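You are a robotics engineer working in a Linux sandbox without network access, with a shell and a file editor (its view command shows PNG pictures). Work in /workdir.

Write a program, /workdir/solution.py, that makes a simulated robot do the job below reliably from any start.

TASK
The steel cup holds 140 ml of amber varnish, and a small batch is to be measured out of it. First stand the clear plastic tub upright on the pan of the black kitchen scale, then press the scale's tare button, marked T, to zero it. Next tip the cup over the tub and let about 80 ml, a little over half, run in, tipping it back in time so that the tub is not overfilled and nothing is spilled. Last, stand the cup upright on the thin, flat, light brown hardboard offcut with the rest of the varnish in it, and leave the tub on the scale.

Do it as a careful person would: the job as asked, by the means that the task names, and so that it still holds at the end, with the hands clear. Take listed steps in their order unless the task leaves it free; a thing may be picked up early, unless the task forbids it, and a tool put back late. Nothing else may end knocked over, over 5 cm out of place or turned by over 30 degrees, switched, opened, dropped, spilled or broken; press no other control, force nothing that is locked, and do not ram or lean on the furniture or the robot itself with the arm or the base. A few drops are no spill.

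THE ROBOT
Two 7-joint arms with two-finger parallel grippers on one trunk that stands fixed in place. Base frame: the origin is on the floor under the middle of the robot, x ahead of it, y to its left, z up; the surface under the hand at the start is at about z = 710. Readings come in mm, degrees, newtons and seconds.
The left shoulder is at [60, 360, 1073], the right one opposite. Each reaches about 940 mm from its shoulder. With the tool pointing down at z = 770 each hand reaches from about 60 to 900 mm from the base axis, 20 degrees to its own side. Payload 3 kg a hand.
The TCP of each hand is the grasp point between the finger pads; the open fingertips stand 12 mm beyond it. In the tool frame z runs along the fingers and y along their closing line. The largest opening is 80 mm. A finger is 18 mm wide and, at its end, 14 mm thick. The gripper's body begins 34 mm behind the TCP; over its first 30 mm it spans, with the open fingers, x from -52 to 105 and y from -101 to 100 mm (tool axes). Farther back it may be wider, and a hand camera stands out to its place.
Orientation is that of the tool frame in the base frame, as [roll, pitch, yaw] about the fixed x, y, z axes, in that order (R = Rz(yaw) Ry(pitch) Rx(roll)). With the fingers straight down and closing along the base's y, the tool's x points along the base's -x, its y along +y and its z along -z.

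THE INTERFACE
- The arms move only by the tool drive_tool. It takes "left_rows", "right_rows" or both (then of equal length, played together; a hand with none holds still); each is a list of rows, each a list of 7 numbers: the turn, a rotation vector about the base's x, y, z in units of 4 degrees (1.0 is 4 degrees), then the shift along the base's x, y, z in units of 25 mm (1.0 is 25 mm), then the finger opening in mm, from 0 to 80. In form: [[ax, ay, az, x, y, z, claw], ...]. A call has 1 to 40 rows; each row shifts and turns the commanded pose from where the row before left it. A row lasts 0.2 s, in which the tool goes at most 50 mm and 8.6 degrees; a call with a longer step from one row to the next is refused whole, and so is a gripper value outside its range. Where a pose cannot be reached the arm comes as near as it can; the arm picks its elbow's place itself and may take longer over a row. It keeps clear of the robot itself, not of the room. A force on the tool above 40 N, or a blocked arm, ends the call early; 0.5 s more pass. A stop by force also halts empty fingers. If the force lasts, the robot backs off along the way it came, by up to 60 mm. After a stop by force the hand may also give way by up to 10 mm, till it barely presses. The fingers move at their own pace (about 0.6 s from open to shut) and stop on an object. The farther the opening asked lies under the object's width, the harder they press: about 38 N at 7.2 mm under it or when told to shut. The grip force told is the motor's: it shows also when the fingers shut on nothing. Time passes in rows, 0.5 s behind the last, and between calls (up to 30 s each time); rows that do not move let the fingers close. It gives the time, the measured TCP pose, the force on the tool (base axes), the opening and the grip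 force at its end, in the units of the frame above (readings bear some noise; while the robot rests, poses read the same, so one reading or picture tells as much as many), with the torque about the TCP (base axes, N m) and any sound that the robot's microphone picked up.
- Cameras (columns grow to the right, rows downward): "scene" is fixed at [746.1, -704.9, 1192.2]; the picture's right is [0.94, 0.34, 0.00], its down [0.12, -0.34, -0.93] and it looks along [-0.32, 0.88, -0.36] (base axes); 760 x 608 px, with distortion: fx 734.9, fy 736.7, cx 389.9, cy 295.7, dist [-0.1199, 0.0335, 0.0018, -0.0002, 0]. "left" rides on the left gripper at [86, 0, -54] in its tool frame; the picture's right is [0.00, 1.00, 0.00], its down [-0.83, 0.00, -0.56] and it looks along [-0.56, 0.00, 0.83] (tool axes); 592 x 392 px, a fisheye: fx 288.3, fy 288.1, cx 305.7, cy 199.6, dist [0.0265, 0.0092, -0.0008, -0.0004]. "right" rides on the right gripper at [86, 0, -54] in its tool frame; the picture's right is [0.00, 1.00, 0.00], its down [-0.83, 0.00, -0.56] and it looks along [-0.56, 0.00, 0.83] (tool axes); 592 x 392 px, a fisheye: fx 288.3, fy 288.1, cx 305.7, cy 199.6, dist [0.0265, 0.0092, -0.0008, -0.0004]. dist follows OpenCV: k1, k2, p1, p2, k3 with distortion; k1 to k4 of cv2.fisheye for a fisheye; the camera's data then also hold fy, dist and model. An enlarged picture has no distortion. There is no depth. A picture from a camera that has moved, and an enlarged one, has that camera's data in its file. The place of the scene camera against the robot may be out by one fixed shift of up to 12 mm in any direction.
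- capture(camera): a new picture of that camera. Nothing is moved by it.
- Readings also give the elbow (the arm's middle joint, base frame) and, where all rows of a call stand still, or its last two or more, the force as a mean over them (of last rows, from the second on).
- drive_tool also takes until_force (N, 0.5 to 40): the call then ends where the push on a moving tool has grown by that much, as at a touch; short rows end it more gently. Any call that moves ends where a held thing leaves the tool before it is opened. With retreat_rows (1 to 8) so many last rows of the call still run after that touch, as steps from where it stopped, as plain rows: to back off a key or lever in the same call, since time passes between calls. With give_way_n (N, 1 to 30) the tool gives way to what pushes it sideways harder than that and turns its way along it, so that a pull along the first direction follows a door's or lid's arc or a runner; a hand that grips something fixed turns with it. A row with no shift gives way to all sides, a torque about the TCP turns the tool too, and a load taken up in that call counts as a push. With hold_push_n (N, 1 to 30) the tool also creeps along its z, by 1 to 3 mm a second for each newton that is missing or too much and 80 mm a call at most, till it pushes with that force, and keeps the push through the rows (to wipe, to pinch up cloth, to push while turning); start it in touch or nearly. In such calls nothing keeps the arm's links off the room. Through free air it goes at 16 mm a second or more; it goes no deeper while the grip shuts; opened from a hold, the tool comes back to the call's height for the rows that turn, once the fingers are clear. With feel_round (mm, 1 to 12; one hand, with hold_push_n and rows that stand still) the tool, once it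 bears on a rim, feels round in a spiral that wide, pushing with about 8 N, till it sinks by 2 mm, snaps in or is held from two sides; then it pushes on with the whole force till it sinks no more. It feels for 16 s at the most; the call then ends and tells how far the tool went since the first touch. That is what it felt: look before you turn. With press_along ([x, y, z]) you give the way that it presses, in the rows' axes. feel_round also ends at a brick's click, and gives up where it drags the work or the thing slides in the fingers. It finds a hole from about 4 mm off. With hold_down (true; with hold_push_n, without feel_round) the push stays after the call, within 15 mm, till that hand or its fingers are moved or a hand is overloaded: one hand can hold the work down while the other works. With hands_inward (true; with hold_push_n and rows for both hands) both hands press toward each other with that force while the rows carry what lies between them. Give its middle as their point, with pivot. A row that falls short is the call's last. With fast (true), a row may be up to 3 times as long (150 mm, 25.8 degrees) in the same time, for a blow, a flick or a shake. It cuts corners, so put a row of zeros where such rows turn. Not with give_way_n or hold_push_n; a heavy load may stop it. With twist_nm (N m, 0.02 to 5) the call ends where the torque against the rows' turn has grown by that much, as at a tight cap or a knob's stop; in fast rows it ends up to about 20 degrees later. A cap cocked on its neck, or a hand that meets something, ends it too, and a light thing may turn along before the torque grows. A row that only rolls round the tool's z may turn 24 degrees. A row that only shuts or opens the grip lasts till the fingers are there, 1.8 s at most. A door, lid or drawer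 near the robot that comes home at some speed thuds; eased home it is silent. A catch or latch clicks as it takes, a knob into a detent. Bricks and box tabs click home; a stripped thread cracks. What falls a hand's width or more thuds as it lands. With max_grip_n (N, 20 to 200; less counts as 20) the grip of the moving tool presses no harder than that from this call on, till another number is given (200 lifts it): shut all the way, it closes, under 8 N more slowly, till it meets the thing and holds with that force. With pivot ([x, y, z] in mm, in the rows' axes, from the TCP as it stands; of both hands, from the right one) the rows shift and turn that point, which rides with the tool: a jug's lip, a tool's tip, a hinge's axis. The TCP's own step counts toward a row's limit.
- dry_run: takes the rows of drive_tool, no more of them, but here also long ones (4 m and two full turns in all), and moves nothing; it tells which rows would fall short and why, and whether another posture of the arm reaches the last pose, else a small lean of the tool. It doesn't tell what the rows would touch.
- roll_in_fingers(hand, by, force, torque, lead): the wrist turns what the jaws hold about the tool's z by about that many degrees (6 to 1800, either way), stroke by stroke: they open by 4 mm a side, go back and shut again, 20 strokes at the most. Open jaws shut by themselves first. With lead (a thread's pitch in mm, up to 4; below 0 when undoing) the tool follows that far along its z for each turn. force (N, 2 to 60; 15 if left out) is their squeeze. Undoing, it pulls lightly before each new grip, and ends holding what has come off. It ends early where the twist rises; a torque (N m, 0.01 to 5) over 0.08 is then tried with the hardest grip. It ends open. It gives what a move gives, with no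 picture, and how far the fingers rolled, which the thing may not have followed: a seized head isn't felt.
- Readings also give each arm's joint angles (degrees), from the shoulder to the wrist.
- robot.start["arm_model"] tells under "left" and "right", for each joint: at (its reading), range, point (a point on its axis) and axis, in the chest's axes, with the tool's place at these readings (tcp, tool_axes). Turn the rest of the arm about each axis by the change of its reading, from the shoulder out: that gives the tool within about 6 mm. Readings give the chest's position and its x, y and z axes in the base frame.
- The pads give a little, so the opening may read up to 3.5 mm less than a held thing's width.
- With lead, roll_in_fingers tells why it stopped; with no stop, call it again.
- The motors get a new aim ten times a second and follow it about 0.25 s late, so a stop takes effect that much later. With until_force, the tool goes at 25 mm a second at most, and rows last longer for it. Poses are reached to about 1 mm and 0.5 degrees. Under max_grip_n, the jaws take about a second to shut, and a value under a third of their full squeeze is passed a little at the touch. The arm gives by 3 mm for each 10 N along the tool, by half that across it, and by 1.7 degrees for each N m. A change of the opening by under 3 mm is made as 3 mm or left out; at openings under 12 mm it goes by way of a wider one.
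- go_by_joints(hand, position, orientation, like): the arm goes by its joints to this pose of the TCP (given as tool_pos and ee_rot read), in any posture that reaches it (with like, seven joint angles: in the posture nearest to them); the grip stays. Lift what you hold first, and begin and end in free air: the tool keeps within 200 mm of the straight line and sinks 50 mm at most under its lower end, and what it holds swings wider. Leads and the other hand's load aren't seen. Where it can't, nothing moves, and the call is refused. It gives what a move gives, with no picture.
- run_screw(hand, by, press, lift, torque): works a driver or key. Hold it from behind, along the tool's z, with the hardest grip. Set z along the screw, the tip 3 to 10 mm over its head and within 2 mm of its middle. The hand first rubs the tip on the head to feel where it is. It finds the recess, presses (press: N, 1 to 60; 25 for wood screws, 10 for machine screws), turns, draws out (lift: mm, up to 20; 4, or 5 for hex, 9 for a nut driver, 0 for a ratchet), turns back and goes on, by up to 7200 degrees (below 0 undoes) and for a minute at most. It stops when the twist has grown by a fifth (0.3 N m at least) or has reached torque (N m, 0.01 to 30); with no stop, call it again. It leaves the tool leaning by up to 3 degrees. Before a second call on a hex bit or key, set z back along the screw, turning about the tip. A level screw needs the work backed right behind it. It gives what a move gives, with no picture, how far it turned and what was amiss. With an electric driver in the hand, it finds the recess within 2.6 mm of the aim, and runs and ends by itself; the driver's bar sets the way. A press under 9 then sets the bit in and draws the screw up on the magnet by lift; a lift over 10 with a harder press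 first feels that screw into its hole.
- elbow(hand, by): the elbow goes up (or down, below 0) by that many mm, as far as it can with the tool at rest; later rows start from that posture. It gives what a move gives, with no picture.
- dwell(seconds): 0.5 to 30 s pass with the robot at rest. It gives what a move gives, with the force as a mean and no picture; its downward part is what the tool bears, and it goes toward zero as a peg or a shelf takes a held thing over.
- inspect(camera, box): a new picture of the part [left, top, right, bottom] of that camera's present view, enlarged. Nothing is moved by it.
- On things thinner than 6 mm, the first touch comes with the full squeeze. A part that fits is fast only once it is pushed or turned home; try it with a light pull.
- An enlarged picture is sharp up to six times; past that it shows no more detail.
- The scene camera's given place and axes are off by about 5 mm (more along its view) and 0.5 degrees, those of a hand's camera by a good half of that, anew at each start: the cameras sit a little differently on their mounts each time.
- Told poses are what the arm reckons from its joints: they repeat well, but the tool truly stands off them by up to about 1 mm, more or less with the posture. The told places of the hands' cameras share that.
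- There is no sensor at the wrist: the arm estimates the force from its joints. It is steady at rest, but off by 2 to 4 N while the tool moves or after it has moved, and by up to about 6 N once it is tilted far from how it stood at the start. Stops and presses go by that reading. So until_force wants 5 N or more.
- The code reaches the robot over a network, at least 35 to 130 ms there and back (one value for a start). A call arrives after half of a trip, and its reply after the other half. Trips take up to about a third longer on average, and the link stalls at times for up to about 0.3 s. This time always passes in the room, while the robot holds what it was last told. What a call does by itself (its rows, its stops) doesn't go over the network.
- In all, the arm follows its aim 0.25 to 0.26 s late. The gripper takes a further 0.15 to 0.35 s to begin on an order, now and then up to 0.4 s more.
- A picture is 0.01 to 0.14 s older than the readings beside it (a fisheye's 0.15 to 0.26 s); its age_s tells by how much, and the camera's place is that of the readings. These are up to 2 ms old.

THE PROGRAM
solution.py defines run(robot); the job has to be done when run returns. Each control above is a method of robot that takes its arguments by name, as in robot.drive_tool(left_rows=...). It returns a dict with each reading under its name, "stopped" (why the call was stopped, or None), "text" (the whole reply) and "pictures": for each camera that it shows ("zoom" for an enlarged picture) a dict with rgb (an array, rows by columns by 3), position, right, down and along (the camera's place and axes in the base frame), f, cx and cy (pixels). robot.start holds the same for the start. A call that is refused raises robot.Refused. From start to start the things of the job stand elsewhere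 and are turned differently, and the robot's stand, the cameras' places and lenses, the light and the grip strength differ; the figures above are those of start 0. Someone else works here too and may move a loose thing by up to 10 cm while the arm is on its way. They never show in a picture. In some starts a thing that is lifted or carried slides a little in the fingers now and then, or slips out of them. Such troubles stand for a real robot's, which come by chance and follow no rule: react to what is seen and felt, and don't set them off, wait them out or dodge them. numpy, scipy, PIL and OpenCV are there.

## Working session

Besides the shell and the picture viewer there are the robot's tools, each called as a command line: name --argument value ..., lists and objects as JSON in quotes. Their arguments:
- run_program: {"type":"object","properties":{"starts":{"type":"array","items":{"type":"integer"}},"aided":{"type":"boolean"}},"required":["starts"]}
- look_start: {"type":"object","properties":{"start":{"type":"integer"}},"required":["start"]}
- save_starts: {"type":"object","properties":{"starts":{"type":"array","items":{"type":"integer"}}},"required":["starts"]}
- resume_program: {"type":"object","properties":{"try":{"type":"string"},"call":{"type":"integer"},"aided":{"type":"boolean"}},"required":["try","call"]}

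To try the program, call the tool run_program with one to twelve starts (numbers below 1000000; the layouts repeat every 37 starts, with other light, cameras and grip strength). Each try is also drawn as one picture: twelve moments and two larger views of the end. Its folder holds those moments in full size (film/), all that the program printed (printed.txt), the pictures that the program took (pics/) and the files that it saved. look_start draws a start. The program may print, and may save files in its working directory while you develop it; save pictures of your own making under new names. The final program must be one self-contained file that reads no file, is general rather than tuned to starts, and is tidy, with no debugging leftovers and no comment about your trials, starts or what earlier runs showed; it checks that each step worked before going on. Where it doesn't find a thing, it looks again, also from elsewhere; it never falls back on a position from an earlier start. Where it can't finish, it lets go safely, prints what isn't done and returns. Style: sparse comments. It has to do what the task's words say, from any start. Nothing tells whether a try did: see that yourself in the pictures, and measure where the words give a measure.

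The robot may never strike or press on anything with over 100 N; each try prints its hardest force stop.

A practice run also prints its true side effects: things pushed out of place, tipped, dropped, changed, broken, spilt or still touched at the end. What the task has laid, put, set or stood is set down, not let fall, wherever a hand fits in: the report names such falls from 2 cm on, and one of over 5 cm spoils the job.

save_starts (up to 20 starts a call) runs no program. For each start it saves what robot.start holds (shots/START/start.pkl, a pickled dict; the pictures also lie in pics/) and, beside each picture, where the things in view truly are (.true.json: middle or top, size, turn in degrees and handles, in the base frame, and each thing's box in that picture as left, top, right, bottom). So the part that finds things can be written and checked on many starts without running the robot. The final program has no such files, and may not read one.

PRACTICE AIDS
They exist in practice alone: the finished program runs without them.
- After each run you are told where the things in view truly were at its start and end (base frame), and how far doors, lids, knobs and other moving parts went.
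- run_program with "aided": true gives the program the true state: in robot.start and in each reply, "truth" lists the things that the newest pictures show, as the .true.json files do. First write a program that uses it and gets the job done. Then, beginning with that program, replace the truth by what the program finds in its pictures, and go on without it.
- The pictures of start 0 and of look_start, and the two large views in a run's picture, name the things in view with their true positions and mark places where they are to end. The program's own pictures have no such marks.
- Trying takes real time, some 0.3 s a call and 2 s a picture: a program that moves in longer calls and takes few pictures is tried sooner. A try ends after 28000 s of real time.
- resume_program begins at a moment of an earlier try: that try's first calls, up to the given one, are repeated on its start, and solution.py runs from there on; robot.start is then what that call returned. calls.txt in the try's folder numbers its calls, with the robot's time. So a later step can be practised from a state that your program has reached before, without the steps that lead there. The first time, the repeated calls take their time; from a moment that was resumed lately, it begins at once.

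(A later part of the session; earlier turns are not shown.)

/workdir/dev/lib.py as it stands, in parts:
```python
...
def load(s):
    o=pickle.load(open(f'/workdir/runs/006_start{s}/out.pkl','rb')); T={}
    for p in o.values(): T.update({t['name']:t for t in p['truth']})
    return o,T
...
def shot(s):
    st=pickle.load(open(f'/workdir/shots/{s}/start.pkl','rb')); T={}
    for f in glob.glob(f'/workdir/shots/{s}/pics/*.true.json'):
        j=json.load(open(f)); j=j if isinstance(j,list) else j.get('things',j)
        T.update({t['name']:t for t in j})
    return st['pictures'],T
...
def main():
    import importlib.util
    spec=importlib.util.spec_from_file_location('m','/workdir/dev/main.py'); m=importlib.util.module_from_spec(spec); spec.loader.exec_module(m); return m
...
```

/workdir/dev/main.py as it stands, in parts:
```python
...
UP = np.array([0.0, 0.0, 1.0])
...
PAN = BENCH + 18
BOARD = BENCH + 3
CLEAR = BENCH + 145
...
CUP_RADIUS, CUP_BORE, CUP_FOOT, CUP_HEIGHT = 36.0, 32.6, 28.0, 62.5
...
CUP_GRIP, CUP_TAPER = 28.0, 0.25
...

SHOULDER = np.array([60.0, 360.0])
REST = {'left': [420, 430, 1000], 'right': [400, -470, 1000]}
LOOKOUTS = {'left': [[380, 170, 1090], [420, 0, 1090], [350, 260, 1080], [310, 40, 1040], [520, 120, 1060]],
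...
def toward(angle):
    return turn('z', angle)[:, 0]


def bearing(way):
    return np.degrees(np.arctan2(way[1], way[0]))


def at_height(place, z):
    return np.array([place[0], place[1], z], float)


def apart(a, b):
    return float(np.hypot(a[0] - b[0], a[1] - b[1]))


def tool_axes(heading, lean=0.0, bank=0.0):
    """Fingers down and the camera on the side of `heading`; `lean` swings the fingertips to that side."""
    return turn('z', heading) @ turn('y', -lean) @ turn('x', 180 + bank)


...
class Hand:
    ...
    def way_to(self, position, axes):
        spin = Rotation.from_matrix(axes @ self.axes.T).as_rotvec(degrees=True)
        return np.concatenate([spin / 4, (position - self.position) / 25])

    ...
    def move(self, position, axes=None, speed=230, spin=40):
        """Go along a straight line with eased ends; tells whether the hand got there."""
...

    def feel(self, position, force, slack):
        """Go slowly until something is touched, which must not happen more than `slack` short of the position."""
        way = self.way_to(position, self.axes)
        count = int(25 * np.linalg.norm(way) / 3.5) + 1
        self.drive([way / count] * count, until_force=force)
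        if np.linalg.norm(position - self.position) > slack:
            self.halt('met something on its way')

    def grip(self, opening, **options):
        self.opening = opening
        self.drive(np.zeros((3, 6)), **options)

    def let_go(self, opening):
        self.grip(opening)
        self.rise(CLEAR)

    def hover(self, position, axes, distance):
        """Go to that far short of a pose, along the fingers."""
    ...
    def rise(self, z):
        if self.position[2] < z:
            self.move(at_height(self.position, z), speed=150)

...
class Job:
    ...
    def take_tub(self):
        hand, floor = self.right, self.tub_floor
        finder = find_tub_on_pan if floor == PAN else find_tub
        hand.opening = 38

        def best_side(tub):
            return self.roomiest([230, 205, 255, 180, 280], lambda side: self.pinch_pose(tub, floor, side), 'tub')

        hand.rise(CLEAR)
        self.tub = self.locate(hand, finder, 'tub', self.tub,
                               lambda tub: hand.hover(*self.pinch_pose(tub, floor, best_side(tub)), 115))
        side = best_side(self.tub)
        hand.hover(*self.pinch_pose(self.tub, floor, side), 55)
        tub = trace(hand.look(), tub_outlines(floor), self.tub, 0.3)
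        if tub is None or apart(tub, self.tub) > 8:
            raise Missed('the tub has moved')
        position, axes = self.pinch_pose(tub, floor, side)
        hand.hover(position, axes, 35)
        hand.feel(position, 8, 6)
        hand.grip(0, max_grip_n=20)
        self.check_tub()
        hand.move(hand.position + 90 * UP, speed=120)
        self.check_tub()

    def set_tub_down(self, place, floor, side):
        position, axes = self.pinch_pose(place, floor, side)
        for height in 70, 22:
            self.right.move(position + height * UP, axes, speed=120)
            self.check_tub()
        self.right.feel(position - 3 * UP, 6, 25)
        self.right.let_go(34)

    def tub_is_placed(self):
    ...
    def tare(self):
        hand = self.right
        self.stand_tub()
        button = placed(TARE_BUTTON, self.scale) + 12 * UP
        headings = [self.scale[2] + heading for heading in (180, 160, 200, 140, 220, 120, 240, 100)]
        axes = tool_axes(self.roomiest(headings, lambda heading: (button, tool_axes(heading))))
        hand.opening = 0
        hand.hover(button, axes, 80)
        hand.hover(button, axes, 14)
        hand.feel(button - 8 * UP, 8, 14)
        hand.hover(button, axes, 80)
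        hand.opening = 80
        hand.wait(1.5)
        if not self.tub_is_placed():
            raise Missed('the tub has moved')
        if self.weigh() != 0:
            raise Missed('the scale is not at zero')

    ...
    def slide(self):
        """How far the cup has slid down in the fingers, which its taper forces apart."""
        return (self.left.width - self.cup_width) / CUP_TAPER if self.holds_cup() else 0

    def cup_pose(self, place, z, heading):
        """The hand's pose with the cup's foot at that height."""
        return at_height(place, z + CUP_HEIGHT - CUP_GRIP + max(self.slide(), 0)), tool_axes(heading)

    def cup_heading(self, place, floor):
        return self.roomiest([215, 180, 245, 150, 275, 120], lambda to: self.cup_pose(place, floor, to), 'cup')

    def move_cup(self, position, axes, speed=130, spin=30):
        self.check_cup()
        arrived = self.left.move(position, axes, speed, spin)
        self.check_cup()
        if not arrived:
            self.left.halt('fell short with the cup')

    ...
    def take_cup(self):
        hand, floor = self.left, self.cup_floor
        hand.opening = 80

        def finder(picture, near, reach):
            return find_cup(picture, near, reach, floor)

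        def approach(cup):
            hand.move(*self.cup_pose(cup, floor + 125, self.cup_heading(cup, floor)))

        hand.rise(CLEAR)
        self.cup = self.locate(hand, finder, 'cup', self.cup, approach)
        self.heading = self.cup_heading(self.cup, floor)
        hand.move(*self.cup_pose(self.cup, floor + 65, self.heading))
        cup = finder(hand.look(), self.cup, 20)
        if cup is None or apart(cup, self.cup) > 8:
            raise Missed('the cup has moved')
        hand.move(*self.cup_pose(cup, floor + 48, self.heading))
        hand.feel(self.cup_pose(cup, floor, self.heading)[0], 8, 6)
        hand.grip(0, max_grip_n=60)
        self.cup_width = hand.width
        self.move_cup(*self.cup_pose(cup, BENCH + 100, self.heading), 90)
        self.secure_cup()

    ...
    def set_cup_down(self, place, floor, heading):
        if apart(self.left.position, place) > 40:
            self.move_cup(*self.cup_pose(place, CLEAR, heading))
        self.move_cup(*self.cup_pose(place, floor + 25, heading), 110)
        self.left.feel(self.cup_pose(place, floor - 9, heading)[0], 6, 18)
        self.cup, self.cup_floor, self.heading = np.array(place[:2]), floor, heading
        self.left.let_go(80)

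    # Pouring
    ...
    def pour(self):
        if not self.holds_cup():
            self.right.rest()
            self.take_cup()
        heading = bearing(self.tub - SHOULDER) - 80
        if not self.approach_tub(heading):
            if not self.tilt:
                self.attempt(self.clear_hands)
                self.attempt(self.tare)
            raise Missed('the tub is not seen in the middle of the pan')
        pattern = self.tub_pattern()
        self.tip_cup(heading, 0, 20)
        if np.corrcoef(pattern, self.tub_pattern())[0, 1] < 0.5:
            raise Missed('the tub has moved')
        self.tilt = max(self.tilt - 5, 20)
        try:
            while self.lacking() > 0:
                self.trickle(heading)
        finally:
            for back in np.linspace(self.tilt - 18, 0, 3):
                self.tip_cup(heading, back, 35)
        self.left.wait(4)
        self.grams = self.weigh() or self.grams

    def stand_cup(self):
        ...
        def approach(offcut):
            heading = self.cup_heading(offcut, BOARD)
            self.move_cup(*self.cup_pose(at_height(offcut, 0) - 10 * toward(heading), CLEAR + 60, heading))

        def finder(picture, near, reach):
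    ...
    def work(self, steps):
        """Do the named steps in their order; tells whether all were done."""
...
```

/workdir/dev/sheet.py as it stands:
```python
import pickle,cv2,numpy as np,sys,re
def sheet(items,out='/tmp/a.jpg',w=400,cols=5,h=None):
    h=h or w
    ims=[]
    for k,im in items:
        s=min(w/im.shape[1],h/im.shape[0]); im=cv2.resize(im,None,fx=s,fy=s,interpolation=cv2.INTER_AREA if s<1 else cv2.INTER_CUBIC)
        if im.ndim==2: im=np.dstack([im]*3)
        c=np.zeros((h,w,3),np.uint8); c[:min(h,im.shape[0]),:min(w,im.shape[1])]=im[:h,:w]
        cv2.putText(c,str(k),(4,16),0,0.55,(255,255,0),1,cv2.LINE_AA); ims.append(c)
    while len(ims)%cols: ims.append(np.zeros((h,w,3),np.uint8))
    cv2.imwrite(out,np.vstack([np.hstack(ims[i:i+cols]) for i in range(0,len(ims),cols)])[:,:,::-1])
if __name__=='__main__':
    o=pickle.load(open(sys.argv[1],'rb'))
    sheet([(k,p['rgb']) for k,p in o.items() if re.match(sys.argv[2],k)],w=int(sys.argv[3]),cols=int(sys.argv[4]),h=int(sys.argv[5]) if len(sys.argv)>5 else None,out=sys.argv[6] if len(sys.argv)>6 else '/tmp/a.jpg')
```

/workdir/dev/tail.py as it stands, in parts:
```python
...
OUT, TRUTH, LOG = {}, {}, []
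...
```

View /workdir/runs/033_start132/film.png

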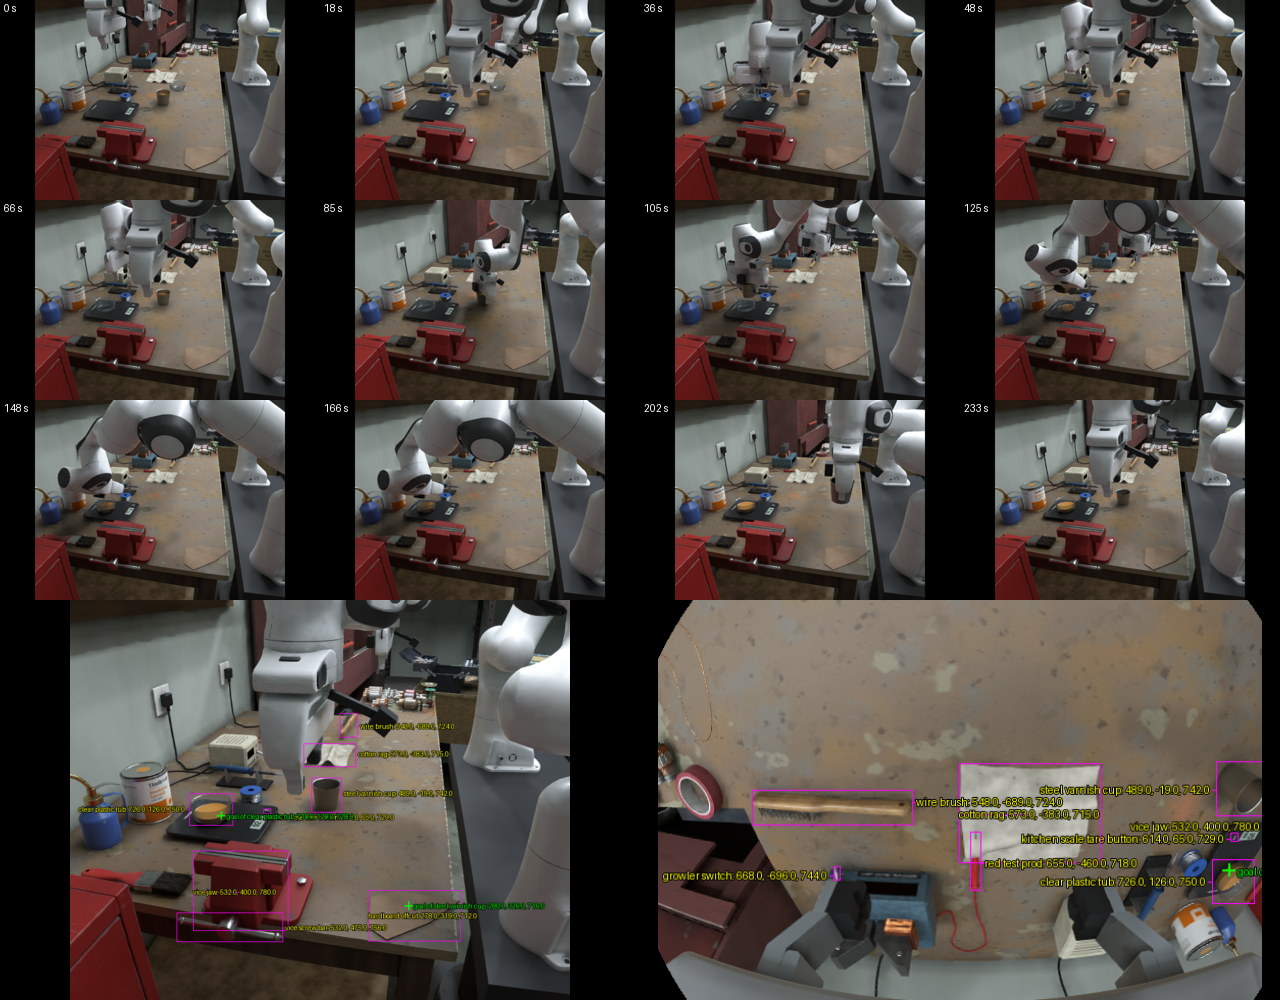

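```bash
cd /workdir; python - <<'E'
exec(open('dev/lib.py').read())
st=pickle.load(open('shots/21/start.pkl','rb'))
print(st['arm_model']['left'])
K=Kin(st,'left'); m=main()
q0=np.array(st['left_joint angles'])
for (x,y) in [(278,319),(240,330),(200,330),(200,250),(180,360),(160,200)]:
  for z in (747.5,772,855+34.5,915+34.5,1000):
    out=[]
    for h in (215,180,245,150,275,120):
        q,e=K.ik(np.array([x,y,z]),m.tool_axes(h),q0)
        out.append('%d:%.0f(q4 %.0f q6 %.0f q7 %.0f)'%(h,e,q[3],q[5],q[6]))
    print(x,y,z,*out[:4])
E
cat > /tmp/probe.py <<'E'
def dev_run(robot):
    print({k:v for k,v in robot.start.items() if k not in ('pictures','arm_model','text')})
    print(robot.start.get('text'))
E
cat dev/main.py dev/tail.py /tmp/probe.py > solution.py
```

```text
{'at': [5.84, 0.23, 2.08, 124.89, 0.11, 54.82, 7.95], 'range': [[-164.0, 164.0], [-99.0, 99.0], [-164.0, 164.0], [6.0, 174.0], [-164.0, 164.0], [-33.0, 179.0], [-209.0, 119.0]], 'point': [[60.0, 360.0, 0.0], [60.0, 360.0, 0.0], [61.3, 359.9, 316.0], [143.0, 348.5, 315.7], [501.1, 298.7, 162.2], [501.1, 298.7, 162.2], [588.3, 286.4, 55.3]], 'axis': [[0.0, 0.0, -1.0], [0.1018, 0.9948, 0.0], [-0.004, 0.0004, -1.0], [0.1378, 0.9905, -0.0001], [-0.8101, 0.1128, 0.5753], [0.1367, 0.9906, -0.0018], [-0.0008, 0.0019, 1.0]], 'slides': [False, False, False, False, False, False, False], 'tcp': [588.4, 286.2, -44.7], 'tool_axes': [[-1.0, -0.0017, -0.0008], [-0.0017, 1.0, -0.0019], [0.0008, -0.0019, -1.0]]}
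278 319 747.5 215:0(q4 162 q6 4 q7 -55) 180:0(q4 174 q6 -27 q7 59) 245:0(q4 162 q6 4 q7 -25) 150:0(q4 165 q6 11 q7 70)
278 319 772 215:0(q4 164 q6 -4 q7 -55) 180:0(q4 169 q6 6 q7 89) 245:0(q4 164 q6 -4 q7 -25) 150:0(q4 168 q6 1 q7 65)
278 319 889.5 215:27(q4 174 q6 102 q7 -5) 180:27(q4 174 q6 102 q7 -40) 245:27(q4 174 q6 102 q7 25) 150:27(q4 174 q6 102 q7 -70)
278 319 949.5 215:13(q4 174 q6 102 q7 -5) 180:13(q4 174 q6 102 q7 -40) 245:13(q4 174 q6 102 q7 25) 150:13(q4 174 q6 102 q7 -70)
278 319 1000 215:0(q4 174 q6 89 q7 5) 180:0(q4 174 q6 89 q7 -30) 245:0(q4 174 q6 89 q7 35) 150:0(q4 174 q6 89 q7 21)
240 330 747.5 215:0(q4 166 q6 8 q7 -64) 180:0(q4 172 q6 24 q7 92) 245:0(q4 166 q6 8 q7 -34) 150:0(q4 169 q6 15 q7 74)
240 330 772 215:0(q4 168 q6 1 q7 -65) 180:0(q4 173 q6 10 q7 94) 245:0(q4 168 q6 1 q7 -35) 150:0(q4 171 q6 5 q7 75)
240 330 889.5 215:57(q4 174 q6 105 q7 -7) 180:57(q4 174 q6 105 q7 -42) 245:57(q4 174 q6 105 q7 23) 150:57(q4 174 q6 105 q7 -72)
240 330 949.5 215:40(q4 174 q6 105 q7 -7) 180:40(q4 174 q6 105 q7 -42) 245:40(q4 174 q6 105 q7 23) 150:40(q4 174 q6 105 q7 -72)
240 330 1000 215:17(q4 174 q6 105 q7 -4) 180:17(q4 174 q6 105 q7 -39) 245:17(q4 174 q6 105 q7 26) 150:17(q4 174 q6 105 q7 -69)
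200 330 747.5 215:0(q4 171 q6 12 q7 -68) 180:0(q4 174 q6 19 q7 109) 245:0(q4 171 q6 12 q7 -38) 150:0(q4 174 q6 19 q7 79)
200 330 772 215:0(q4 173 q6 5 q7 -70) 180:2(q4 174 q6 7 q7 119) 245:0(q4 173 q6 5 q7 -40) 150:0(q4 174 q6 6 q7 91)
200 330 889.5 215:87(q4 174 q6 107 q7 -6) 180:87(q4 174 q6 107 q7 -41) 245:87(q4 174 q6 107 q7 24) 150:87(q4 174 q6 107 q7 -71)
200 330 949.5 215:67(q4 174 q6 108 q7 -5) 180:67(q4 174 q6 108 q7 -40) 245:67(q4 174 q6 108 q7 25) 150:67(q4 174 q6 108 q7 -70)
200 330 1000 215:40(q4 174 q6 107 q7 0) 180:40(q4 174 q6 107 q7 -35) 245:40(q4 174 q6 107 q7 30) 150:40(q4 174 q6 107 q7 -65)
200 250 747.5 215:0(q4 167 q6 8 q7 -38) 180:23(q4 174 q6 -33 q7 98) 245:0(q4 167 q6 8 q7 -8) 150:23(q4 174 q6 -33 q7 68)
200 250 772 215:0(q4 169 q6 1 q7 -37) 180:4(q4 174 q6 13 q7 119) 245:0(q4 169 q6 1 q7 -8) 150:0(q4 174 q6 11 q7 93)
200 250 889.5 215:61(q4 174 q6 105 q7 21) 180:61(q4 174 q6 105 q7 -14) 245:61(q4 174 q6 105 q7 51) 150:61(q4 174 q6 105 q7 -44)
200 250 949.5 215:43(q4 174 q6 106 q7 22) 180:43(q4 174 q6 106 q7 -13) 245:43(q4 174 q6 106 q7 52) 150:43(q4 174 q6 106 q7 -43)
200 250 1000 215:20(q4 174 q6 105 q7 25) 180:20(q4 174 q6 105 q7 -10) 245:20(q4 174 q6 105 q7 55) 150:20(q4 174 q6 105 q7 -40)
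180 360 747.5 215:0(q4 174 q6 15 q7 -82) 180:0(q4 174 q6 15 q7 115) 245:0(q4 174 q6 15 q7 -52) 150:0(q4 174 q6 15 q7 85)
180 360 772 215:0(q4 174 q6 5 q7 -98) 180:8(q4 174 q6 6 q7 119) 245:0(q4 174 q6 5 q7 -68) 150:0(q4 174 q6 5 q7 102)
180 360 889.5 215:105(q4 174 q6 109 q7 -19) 180:105(q4 174 q6 109 q7 54) 245:105(q4 174 q6 109 q7 11) 150:105(q4 174 q6 109 q7 24)
180 360 949.5 215:83(q4 174 q6 110 q7 -17) 180:83(q4 174 q6 110 q7 52) 245:83(q4 174 q6 110 q7 13) 150:83(q4 174 q6 110 q7 22)
180 360 1000 215:53(q4 174 q6 109 q7 79) 180:53(q4 174 q6 109 q7 44) 245:53(q4 174 q6 109 q7 20) 150:53(q4 174 q6 109 q7 14)
160 200 747.5 215:16(q4 174 q6 -33 q7 35) 180:16(q4 174 q6 -33 q7 116) 245:16(q4 174 q6 -33 q7 65) 150:16(q4 174 q6 -33 q7 86)
160 200 772 215:0(q4 167 q6 -0 q7 -17) 180:0(q4 167 q6 -0 q7 -52) 245:0(q4 167 q6 -0 q7 13) 150:0(q4 174 q6 15 q7 106)
160 200 889.5 215:52(q4 174 q6 104 q7 41) 180:52(q4 174 q6 104 q7 6) 245:52(q4 174 q6 104 q7 71) 150:52(q4 174 q6 104 q7 -24)
160 200 949.5 215:36(q4 174 q6 105 q7 42) 180:36(q4 174 q6 105 q7 7) 245:36(q4 174 q6 105 q7 72) 150:36(q4 174 q6 105 q7 -23)
160 200 1000 215:13(q4 174 q6 104 q7 45) 180:13(q4 174 q6 104 q7 10) 245:13(q4 174 q6 104 q7 75) 150:13(q4 174 q6 104 q7 -20)
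```

resume_program --try "033_start132" --call 168

```text
start 132: the program ran to its end; ended at 202 s after 0 calls; force stops 0; side effects: varnish cup is still touched; picture: runs/034_start132/film.png
truly, at the start (base frame, mm): clear plastic tub middle [444.0, -199.0, 732.0], turned 85.0 degrees; kitchen scale pan top [718.0, 120.0, 728.0], turned -90.0 degrees; kitchen scale tare button middle [614.0, 65.0, 729.0], slid to -0.0 (shut 0.0, open 2.0); steel varnish cup middle [488.0, -18.0, 742.0], turned -158.0 degrees; hardboard offcut middle [278.0, 319.0, 712.0], turned -43.0 degrees; vice jaw middle [532.0, 400.0, 780.0], slid to 0.0 (shut 0.0, open 80.0); soldering station switch middle [743.0, -262.0, 744.0], turned to -22.0 degrees (shut -22.0, open 22.0); soldering iron middle [727.0, -105.0, 752.0], turned 180.0 degrees; vice screw bar middle [532.0, 475.0, 756.0], turned to 0.0 degrees (shut 0.0, open 200.0); kitchen scale middle [700.0, 120.0, 719.0], turned -90.0 degrees; soldering iron rest middle [740.0, -105.0, 737.0], turned 180.0 degrees; soldering station middle [820.0, -230.0, 752.0], turned 180.0 degrees; cotton rag middle [573.0, -383.0, 715.0], its own corners [[658.0, -283.0, 711.0], [481.0, -289.0, 714.0], [482.0, -481.0, 713.0], [664.0, -479.0, 712.0]], 87% lying open; reel of solder middle [685.0, -15.0, 725.0], turned 180.0 degrees; paint brush middle [780.0, 360.0, 718.0], turned -177.0 degrees; lid middle [900.0, 110.0, 829.0], turned -90.0 degrees
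truly, at the end (base frame, mm): clear plastic tub middle [726.0, 126.0, 750.0], turned 73.0 degrees; kitchen scale pan top [718.0, 120.0, 728.0], turned -90.0 degrees; kitchen scale tare button middle [614.0, 65.0, 729.0], slid to -0.0 (shut 0.0, open 2.0); steel varnish cup middle [301.0, 321.0, 946.0], turned 170.0 degrees; hardboard offcut middle [278.0, 319.0, 712.0], turned -43.0 degrees; vice jaw middle [532.0, 400.0, 780.0], slid to 0.0 (shut 0.0, open 80.0); vice screw bar middle [532.0, 475.0, 756.0], turned to 0.0 degrees (shut 0.0, open 200.0); cotton rag middle [573.0, -383.0, 715.0], its own corners [[658.0, -283.0, 711.0], [481.0, -289.0, 714.0], [482.0, -481.0, 713.0], [664.0, -479.0, 712.0]], 87% lying open; red test prod middle [655.0, -460.0, 718.0], turned 180.0 degrees; wire brush middle [548.0, -689.0, 724.0], turned -94.0 degrees; growler switch middle [668.0, -696.0, 744.0], turned to -22.0 degrees (shut -22.0, open 22.0)
truly, parts that move: kitchen scale tare button slides from 0 (shut) to 2 (open) mm: -0 at the start, -0 to 1.6 on the way, -0 at the end; vice jaw slides from 0 (shut) to 80 (open) mm: 0 at the start, 0 to 0 on the way, 0 at the end; soldering station switch turns from -22 (shut) to 22 (open) degrees: -22 at the start, -22 to -22 on the way, -22 at the end; vice screw bar turns from 0 (shut) to 200 (open) degrees: 0 at the start, 0 to 0 on the way, 0 at the end; growler switch turns from -22 (shut) to 22 (open) degrees: -22 at the start, -22 to -22 on the way, -22 at the end
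{'stopped': None, 'clock': 202.2, 'left_tool_pos': [300.3, 322.7, 947.4], 'left_ee_rot': [-179.8, 0.2, -177.4], 'left_contact_force': [1.4, -0.1, -1.3], 'left_torque': [-0.01, 0.07, -0.04], 'left_width': 64.6, 'left_grasp_force': 35.5, 'left_joint angles': [-47.4, -96.5, 68.6, 173.7, 69.6, 98.8, -38.9], 'left_elbow': [-98.1, 74.2, 1067.0], 'left hand out of reach, approached as far as the arm can': 'row 27 (row 27: joint 2, 4 at its end (1 is at the shoulder); short by 8.0 mm and 1.0 degrees)', 'right_tool_pos': [400.1, -469.3, 999.7], 'right_ee_rot': [-180.0, 0.2, -179.7], 'right_contact_force': [1.3, -1.4, -0.9], 'right_torque': [0.31, 0.03, -0.08], 'right_width': 80.0, 'right_grasp_force': 0.2, 'right_joint angles': [4.9, -30.8, -23.7, 158.2, -15.2, 51.3, -6.4], 'right_elbow': [-34.0, -401.0, 1382.9], "left joints allow a turn about the tool's z of": [170.0, 0.0], 'chest position': [-0.0, 0.3, 1072.9], 'chest axes': [[1.0, 0.0, 0.0], [0.0, 1.0, -0.0001], [0.0, 0.0001, 1.0]]}
clock: 202.2
left_tool_pos: [300.3, 322.7, 947.4]
left_ee_rot: [-179.8, 0.2, -177.4]
left_contact_force: [1.4, -0.1, -1.3]
left_torque: [-0.01, 0.07, -0.04]
left_width: 64.6
left_grasp_force: 35.5
left_joint angles: [-47.4, -96.5, 68.6, 173.7, 69.6, 98.8, -38.9]
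left_elbow: [-98.1, 74.2, 1067.0]
left hand out of reach, approached as far as the arm can: row 27 (row 27: joint 2, 4 at its end (1 is at the shoulder); short by 8.0 mm and 1.0 degrees)
right_tool_pos: [400.1, -469.3, 999.7]
right_ee_rot: [-180.0, 0.2, -179.7]
right_contact_force: [1.3, -1.4, -0.9]
right_torque: [0.31, 0.03, -0.08]
right_width: 80.0
right_grasp_force: 0.2
right_joint angles: [4.9, -30.8, -23.7, 158.2, -15.2, 51.3, -6.4]
right_elbow: [-34.0, -401.0, 1382.9]
left joints allow a turn about the tool's z of: [170.0, 0.0]
chest position: [-0.0, 0.3, 1072.9]
chest axes: [[1.0, 0.0, 0.0], [0.0, 1.0, -0.0001], [0.0, 0.0001, 1.0]]
```

```bash
cd /workdir; cat > /tmp/map.py <<'E'
exec(open('/workdir/dev/lib.py').read())
st=pickle.load(open('/workdir/shots/21/start.pkl','rb'))
K=Kin(st,'left'); m=main()
q0=np.array(st['left_joint angles'])
def ikphi(pos,R,phi,q0):
    rad=m.bearing(pos[:2]-m.SHOULDER); wc=pos+[0,0,207]-88*m.toward(rad+phi)
    def f(q):
        p,M,pts,_=K.fk(q)
        return np.r_[p-pos,5*Rot.from_matrix(M@R.T).as_rotvec(degrees=True),0.05*(pts[5]-wc)[:2],0.002*(q-q0)]
    r=least_squares(f,np.clip(q0,K.range[:,0]+1,K.range[:,1]-1),bounds=(K.range[:,0],K.range[:,1]))
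    p,M,pts,_=K.fk(r.x)
    return r.x,np.linalg.norm(r.fun[:6]),(m.bearing((p-pts[5])[:2])-rad+180)%360-180,pts[3]
for r in (300,250,222,190):
  for z in (748,775,810,890):
    pos=m.at_height(m.SHOULDER,z)+r*m.toward(-11)
    for sg in(1,-1):
        q=K.ik(m.at_height(m.SHOULDER,z)+320*m.toward(-11),m.tool_axes(180),q0)[0]; out=[]
        for phi in range(0,130,10):
            q,e,ph,el=ikphi(pos,m.tool_axes(180),sg*phi,q)
            if phi%30==0: out.append('%4.0f e%2.0f q%s'%(ph,e,str(np.round(q[[1,3,4,5]]).astype(int))))
        print(r,z,*out,sep=' |')
E
python /tmp/map.py
python - <<'E'
exec(open('/workdir/dev/lib.py').read())
rows=[]
for s in range(37):
    _,T=shot(s)
    o=T.get('hardboard offcut'); c=T.get('steel varnish cup')
    if o: rows.append((round(np.hypot(o['centre'][0]-60,o['centre'][1]-360)),s,o['centre'][:2],c and c['centre'][:2]))
for r in sorted(rows)[:14]: print(r)
print(len(rows))
E
```

```text
300 |748 |  -0 e 0 q[ 19 169   0  -7] |  30 e 0 q[ 20 166  39  -7] |  60 e 0 q[ 21 160  76  -3] |  67 e 0 q[ 25 158  90  13] |  67 e 0 q[ 25 158  90  13]
300 |748 |  -0 e 0 q[ 19 169   0  -7] | -30 e 0 q[ 20 166 -39  -7] | -60 e 0 q[ 21 160 -75  -3] | -67 e 0 q[ 25 158 -90  13] | -67 e 0 q[ 25 158 -90  13]
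300 |775 |  -0 e 0 q[ 11 171   0  -2] |  30 e 0 q[ 12 168  41   0] |  59 e 0 q[ 28 162  85  24] |  60 e 0 q[ 38 162  90  34] |  60 e 0 q[ 38 162  90  34]
300 |775 |  -0 e 0 q[ 11 171   0  -2] | -30 e 0 q[ 12 168 -41   0] | -59 e 0 q[ 28 162 -85  24] | -60 e 0 q[ 38 162 -90  34] | -60 e 0 q[ 38 162 -90  34]
300 |810 |  -0 e 0 q[  0 173   0   7] |  30 e 0 q[  8 170  43  11] |  55 e 0 q[ 56 165  89  55] |  55 e 0 q[ 58 165  90  56] |  55 e 0 q[ 58 165  90  56]
300 |810 |  -0 e 0 q[  0 173   0   7] | -30 e 0 q[  8 170 -43  11] | -55 e 0 q[ 56 165 -89  55] | -55 e 0 q[ 58 165 -90  56] | -55 e 0 q[ 58 165 -90  56]
300 |890 |   0 e 0 q[-22 174   0  28] |  30 e 0 q[-31 171  45  37] |  53 e 0 q[-99 166  88 100] |  53 e 0 q[-99 166  88 100] |  53 e 0 q[-99 166  88 100]
300 |890 |   0 e 0 q[-22 174   0  28] | -30 e 0 q[-31 171 -45  37] | -53 e 0 q[-99 166 -88 100] | -53 e 0 q[-99 166 -88 100] | -53 e 0 q[-99 166 -88 100]
250 |748 | -44 e 0 q[  99  171 -126   94] | -44 e 0 q[  99  171 -126   94] | -44 e 0 q[  99  171 -126   94] | -44 e 0 q[  99  171 -126   94] | -44 e 1 q[  99  171 -126   94]
250 |748 | -44 e 0 q[  99  171 -126   94] | -44 e 0 q[  99  171 -126   94] | -60 e 0 q[  64  168 -111   59] | -90 e 0 q[  21  160 -110    3] |-108 e 0 q[  22  156 -124   -3]
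250 |775 | -41 e 0 q[ 11 174 -56  -7] | -41 e 0 q[ 11 174 -55  -7] | -41 e 0 q[ 11 174 -55  -7] | -41 e 1 q[ 11 174 -55  -7] | -41 e 1 q[ 11 174 -55  -7]
250 |775 | -41 e 0 q[ 11 174 -56  -7] | -41 e 0 q[ 11 174 -56  -7] | -60 e 0 q[ 12 170 -79  -4] | -66 e 0 q[ 14 168 -90   8] | -66 e 0 q[ 14 168 -90   7]
250 |810 | -50 e 0 q[ 20 174 -76  21] | -50 e 0 q[ 20 174 -76  21] | -50 e 0 q[ 20 174 -76  21] | -50 e 1 q[ 20 174 -76  21] | -50 e 1 q[ 20 174 -76  21]
250 |810 | -50 e 0 q[ 20 174 -76  21] | -50 e 0 q[ 21 174 -76  21] | -54 e 0 q[ 45 173 -90  45] | -54 e 0 q[ 46 173 -90  46] | -54 e 0 q[ 46 173 -90  46]
250 |890 |  52 e 5 q[-99 174  86 100] |  52 e 5 q[-99 174  86 100] |  52 e 5 q[-99 174  86 100] |  52 e 5 q[-99 174  86 100] |  52 e 5 q[-99 174  86 100]
250 |890 |  52 e 5 q[-99 174  86 100] |  52 e 5 q[-99 174  86 100] |  52 e 5 q[-99 174  86 100] |  52 e 5 q[-99 174  86 100] |  52 e 5 q[-99 174  86 100]
222 |748 | -49 e 0 q[  83  174 -123   80] | -49 e 0 q[  83  174 -123   80] | -49 e 0 q[  84  174 -123   80] | -49 e 1 q[  84  174 -123   80] | -49 e 1 q[  84  174 -123   80]
222 |748 | -49 e 0 q[  83  174 -123   80] | -49 e 0 q[  83  174 -122   80] | -60 e 0 q[  61  172 -114   57] | -90 e 0 q[  22  165 -116   10] |-108 e 0 q[  20  161 -127    2]
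222 |775 | -59 e 0 q[  52  174 -106   51] | -59 e 0 q[  53  174 -106   51] | -59 e 0 q[  53  174 -106   51] | -59 e 1 q[  53  174 -106   51] |-108 e 0 q[  15  162 -124   -6]
222 |775 | -59 e 0 q[  52  174 -106   51] | -59 e 0 q[  52  174 -106   50] | -60 e 0 q[  49  174 -105   47] | -90 e 0 q[  13  166 -110   -3] |-108 e 0 q[  15  162 -125   -6]
222 |810 | -87 e 1 q[ 33 169 -99 -33] | -87 e 1 q[ 33 169 -99 -33] | -87 e 1 q[ 33 169 -99 -33] | -88 e 1 q[ 33 169 -99 -33] |-108 e 0 q[  17  164 -122  -18]
222 |810 | -87 e 1 q[ 33 169 -99 -33] | -87 e 0 q[ 33 169 -99 -33] | -87 e 0 q[ 33 169 -99 -33] | -90 e 0 q[  28  168 -103  -29] |-108 e 0 q[  17  164 -122  -18]
222 |890 |  57 e27 q[-99 174  82 102] |  57 e27 q[-99 174  82 102] |  57 e27 q[-99 174  82 102] |  57 e27 q[-99 174  82 102] |  57 e27 q[-99 174  82 102]
222 |890 |  57 e27 q[-99 174  82 102] |  57 e27 q[-99 174  82 102] |  57 e27 q[-99 174  82 102] |  57 e27 q[-99 174  82 102] |  57 e27 q[-99 174  82 102]
190 |748 | -68 e 0 q[  44  174 -117   41] | -68 e 0 q[  44  174 -117   41] | -68 e 0 q[  44  174 -117   41] | -68 e 1 q[  44  174 -117   41] |-108 e 0 q[  20  166 -131    7]
190 |748 | -68 e 0 q[  44  174 -117   41] | -68 e 0 q[  44  174 -117   41] | -68 e 0 q[  44  174 -117   41] | -90 e 0 q[  24  169 -122   16] |-108 e 0 q[  20  165 -132    7]
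190 |775 | -78 e 0 q[  16  174 -110   13] | -78 e 0 q[  16  174 -110   13] | -78 e 0 q[  16  174 -110   13] | -78 e 1 q[  16  174 -110   13] |-108 e 0 q[  12  167 -129   -1]
190 |775 | -78 e 0 q[  16  174 -110   13] | -78 e 0 q[  16  174 -110   13] | -78 e 0 q[  16  174 -110   13] | -90 e 0 q[  11  171 -116    4] |-108 e 0 q[  12  167 -129   -1]
190 |810 | -87 e 0 q[  18  174 -106  -19] | -87 e 0 q[  18  174 -106  -19] | -87 e 0 q[  18  174 -106  -19] |-108 e 1 q[  11  169 -126  -13] |-108 e 0 q[  11  169 -126  -14]
190 |810 | -87 e 0 q[  18  174 -106  -19] | -87 e 0 q[  18  174 -106  -19] | -87 e 0 q[  18  174 -106  -19] | -90 e 0 q[  16  173 -109  -17] |-108 e 0 q[  11  169 -126  -14]
190 |890 |  65 e51 q[-99 174  78 104] |  65 e51 q[-99 174  78 104] |  65 e51 q[-99 174  78 104] |  65 e51 q[-99 174  78 104] |  65 e51 q[-99 174  78 104]
190 |890 |  65 e51 q[-99 174  78 104] |  65 e51 q[-99 174  78 104] |  65 e51 q[-99 174  78 104] |  65 e51 q[-99 174  78 104] |  65 e51 q[-99 174  78 104]
(221, 29, [239.0, 230.0], [506.0, -40.0])
(222, 21, [278.0, 319.0], [488.0, -18.0])
(267, 10, [319.0, 297.0], [533.0, 17.0])
(278, 7, [324.0, 274.0], [464.0, -36.0])
(288, 8, [300.0, 201.0], [519.0, -49.0])
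(294, 25, [269.0, 153.0], [497.0, 56.0])
(299, 35, [301.0, 183.0], [490.0, -38.0])
(306, 24, [271.0, 139.0], [484.0, -49.0])
(309, 3, [306.0, 173.0], [459.0, 32.0])
(309, 11, [360.0, 285.0], [545.0, -158.0])
(311, 2, [332.0, 210.0], [514.0, 15.0])
(313, 5, [364.0, 287.0], [574.0, -12.0])
(316, 28, [302.0, 157.0], [516.0, -2.0])
(321, 32, [368.0, 270.0], [444.0, -19.0])
37
```

```bash
cd /workdir; python - <<'E'
exec(open('dev/lib.py').read())
ims=[]
for s in (0,21,29,10):
    st=pickle.load(open(f'shots/{s}/start.pkl','rb')); p=st['pictures']['scene']; print(s,p['position'],p['along'])
    ims.append(p['rgb'])
im=np.vstack([np.hstack(ims[:2]),np.hstack(ims[2:])])
cv2.imwrite('/tmp/a.jpg',im[...,::-1])
E
ls dev; grep -n "lean\|CUP_GRIP" dev/main_v3.py | head -20
```

```text
0 [ 746.1 -704.9 1192.2] [-0.32  0.88 -0.36]
21 [ 259.6 -756.2 1111.5] [ 0.13  0.94 -0.32]
29 [ 239.9  851.  1178.9] [ 0.25 -0.89 -0.39]
10 [ 232.9 -736.7 1065.2] [ 0.17  0.95 -0.25]
base.py
cal.py
cam.py
e1.py
e10.py
e2.py
e3.py
e4.py
e5.py
e6.py
e7.py
e8.py
e9.py
edge.py
kin.py
lib.py
main.py
main_v1.py
main_v2.py
main_v3_lean.py
main_v4.py
main_v5.py
regress.py
see.py
sheet.py
show.py
sum.sh
t_deep.py
t_eye.py
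t_moved.py
t_paths.py
t_tare.py
tail.py
top.pygrep: dev/main_v3.py: No such file or directory
```

View /tmp/a.jpg

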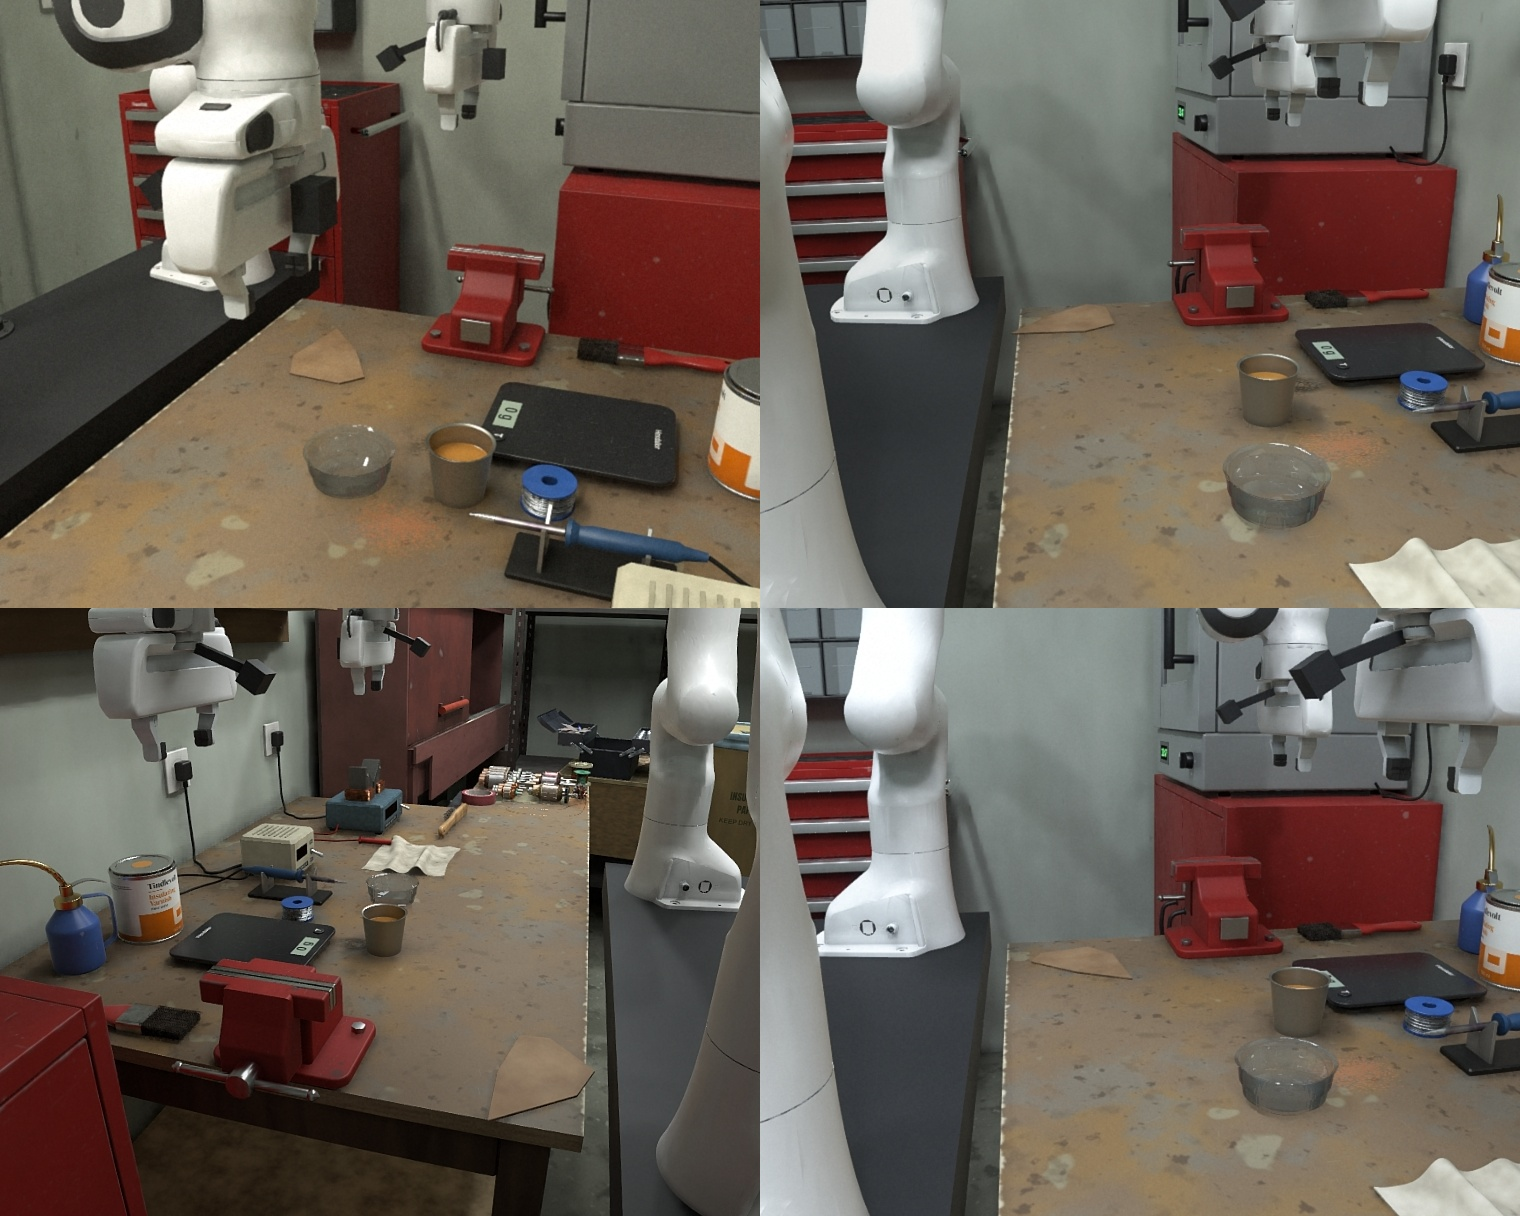

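```bash
cd /workdir; python - <<'E'
exec(open('dev/lib.py').read())
st=pickle.load(open('shots/21/start.pkl','rb')); K=Kin(st,'left')
for q4 in (170,171,172,173,174):
    q=np.array([0,0,0,q4,0,60,0.]); p,M,pts,_=K.fk(q); print(q4,np.linalg.norm(pts[5]-pts[0]),M.T@(pts[5]-p),pts[0])
rows=[];cups=[]
for s in range(37):
    _,T=shot(s)
    t=T['clear plastic tub']; c=T['steel varnish cup']
    rows.append((round(np.hypot(t['centre'][0]-60,t['centre'][1]+360)),s,t['centre'][:2]))
    cups.append((round(np.hypot(c['centre'][0]-60,c['centre'][1]-360)),s,c['centre'][:2]))
print(sorted(rows)[:6],sorted(rows)[-3:]); print(sorted(cups)[:4],sorted(cups)[-4:])
E
```

```text
170 235.3157169048336 [  87.97    0.09 -206.99] [  60.24  359.88 1073.1 ]
171 229.62013442559763 [  87.97    0.09 -206.99] [  60.24  359.88 1073.1 ]
172 223.9213203338187 [  87.97    0.09 -206.99] [  60.24  359.88 1073.1 ]
173 218.22082538250083 [  87.97    0.09 -206.99] [  60.24  359.88 1073.1 ]
174 212.52032061070759 [  87.97    0.09 -206.99] [  60.24  359.88 1073.1 ]
[(401, 18, [447.0, -256.0]), (401, 27, [448.0, -260.0]), (409, 6, [464.0, -296.0]), (414, 15, [449.0, -217.0]), (416, 21, [444.0, -199.0]), (436, 13, [468.0, -205.0])] [(558, 5, [575.0, -144.0]), (562, 30, [614.0, -268.0]), (589, 12, [556.0, -43.0])]
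[(512, 17, [442.0, 19.0]), (517, 3, [459.0, 32.0]), (532, 25, [497.0, 56.0]), (539, 13, [519.0, 77.0])] [(682, 27, [586.0, -74.0]), (689, 0, [593.0, -76.0]), (710, 11, [545.0, -158.0]), (735, 23, [582.0, -158.0])]
```

```bash
cd /workdir; python - <<'E'
s=open('dev/main.py').read()
def rep(a,b):
    global s
    assert s.count(a)==1,(a,s.count(a))
    s=s.replace(a,b)
rep("""SHOULDER = np.array([60.0, 360.0])
""","""# The left shoulder, the wrist in tool axes, and how near to each other the elbow brings them.
SHOULDER, WRIST, FOLDED = np.array([60.0, 360.0, 1073.0]), [88, 0, -207], 205
""")
rep("""    def feel(self, position, force, slack):
        \"\"\"Go slowly until something is touched, which must not happen more than `slack` short of the position.\"\"\"
        way = self.way_to(position, self.axes)
""","""    def feel(self, position, axes, force, slack):
        \"\"\"Go slowly until something is touched, which must not happen more than `slack` short of the position.\"\"\"
        way = self.way_to(position, axes)
""")
rep("""    def let_go(self, opening):
        self.grip(opening)
        self.rise(CLEAR)

""","")
rep("hand.feel(position, 8, 6)","hand.feel(position, axes, 8, 6)")
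rep("""        self.right.feel(position - 3 * UP, 6, 25)
        self.right.let_go(34)
""","""        self.right.feel(position - 3 * UP, axes, 6, 25)
        self.right.grip(34)
        self.right.rise(CLEAR)
""")
rep("hand.feel(button - 8 * UP, 8, 14)","hand.feel(button - 8 * UP, axes, 8, 14)")
rep("""        \"\"\"The hand's pose with the cup's foot at that height.\"\"\"
        return at_height(place, z + CUP_HEIGHT - CUP_GRIP + max(self.slide(), 0)), tool_axes(heading)

    def cup_heading(self, place, floor):
""","""        \"\"\"The hand's pose with the cup's foot at that height; close to the shoulder it leans as little as it must.\"\"\"
        edge = at_height(place, z) - CUP_FOOT * toward(heading)
        for lean in range(30):
            axes = tool_axes(heading, lean)
            position = edge + axes @ [CUP_FOOT, 0, CUP_GRIP - CUP_HEIGHT - max(self.slide(), 0)]
            if np.linalg.norm(position + axes @ WRIST - SHOULDER) > FOLDED:
                break
        return position, axes

    def cup_heading(self, place, floor):
        if apart(place, SHOULDER) < FOLDED + WRIST[0]:
            return bearing(SHOULDER[:2] - place[:2])
""")
rep("hand.feel(self.cup_pose(cup, floor, self.heading)[0], 8, 6)","hand.feel(*self.cup_pose(cup, floor, self.heading), 8, 6)")
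rep("""        self.left.feel(self.cup_pose(place, floor - 9, heading)[0], 6, 18)
        self.cup, self.cup_floor, self.heading = np.array(place[:2]), floor, heading
        self.left.let_go(80)
""","""        self.left.feel(*self.cup_pose(place, floor - 9, heading), 6, 18)
        self.cup, self.cup_floor, self.heading = np.array(place[:2]), floor, heading
        self.left.grip(80)
        self.left.move(*self.cup_pose(place, floor + 110, heading), 150)
""")
rep("bearing(self.tub - SHOULDER) - 80","bearing(self.tub - SHOULDER[:2]) - 80")
rep("""            heading = self.cup_heading(offcut, BOARD)
            self.move_cup(*self.cup_pose(at_height(offcut, 0) - 10 * toward(heading), CLEAR + 60, heading))
""","""            axes = self.cup_pose(offcut, BOARD + 110, self.cup_heading(offcut, BOARD))[1]
            self.move_cup(at_height(offcut, BOARD) - axes @ [10, 0, 237], axes)
""")
open('dev/main.py','w').write(s)
E
cat > /tmp/probe.py <<'E'
def dev_run(robot):
    job = Job(robot)
    job.left.opening = 0; job.cup_width = job.left.width
    job.left.shift = np.zeros(3)
    job.scale = np.array([614., 120., 0.]); job.tub = np.array([726., 126.]); job.tub_floor = PAN
    job.cup = np.array([488., -18.]); job.heading = 215
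    job.offcut = np.array([281., 328., -43.])
    job.work({'cup': job.stand_cup}); job.work({'clear': job.clear_hands})
    print('\n'.join(LOG))
E
cat dev/main.py dev/tail.py /tmp/probe.py > solution.py
```

```text
(no output)
```

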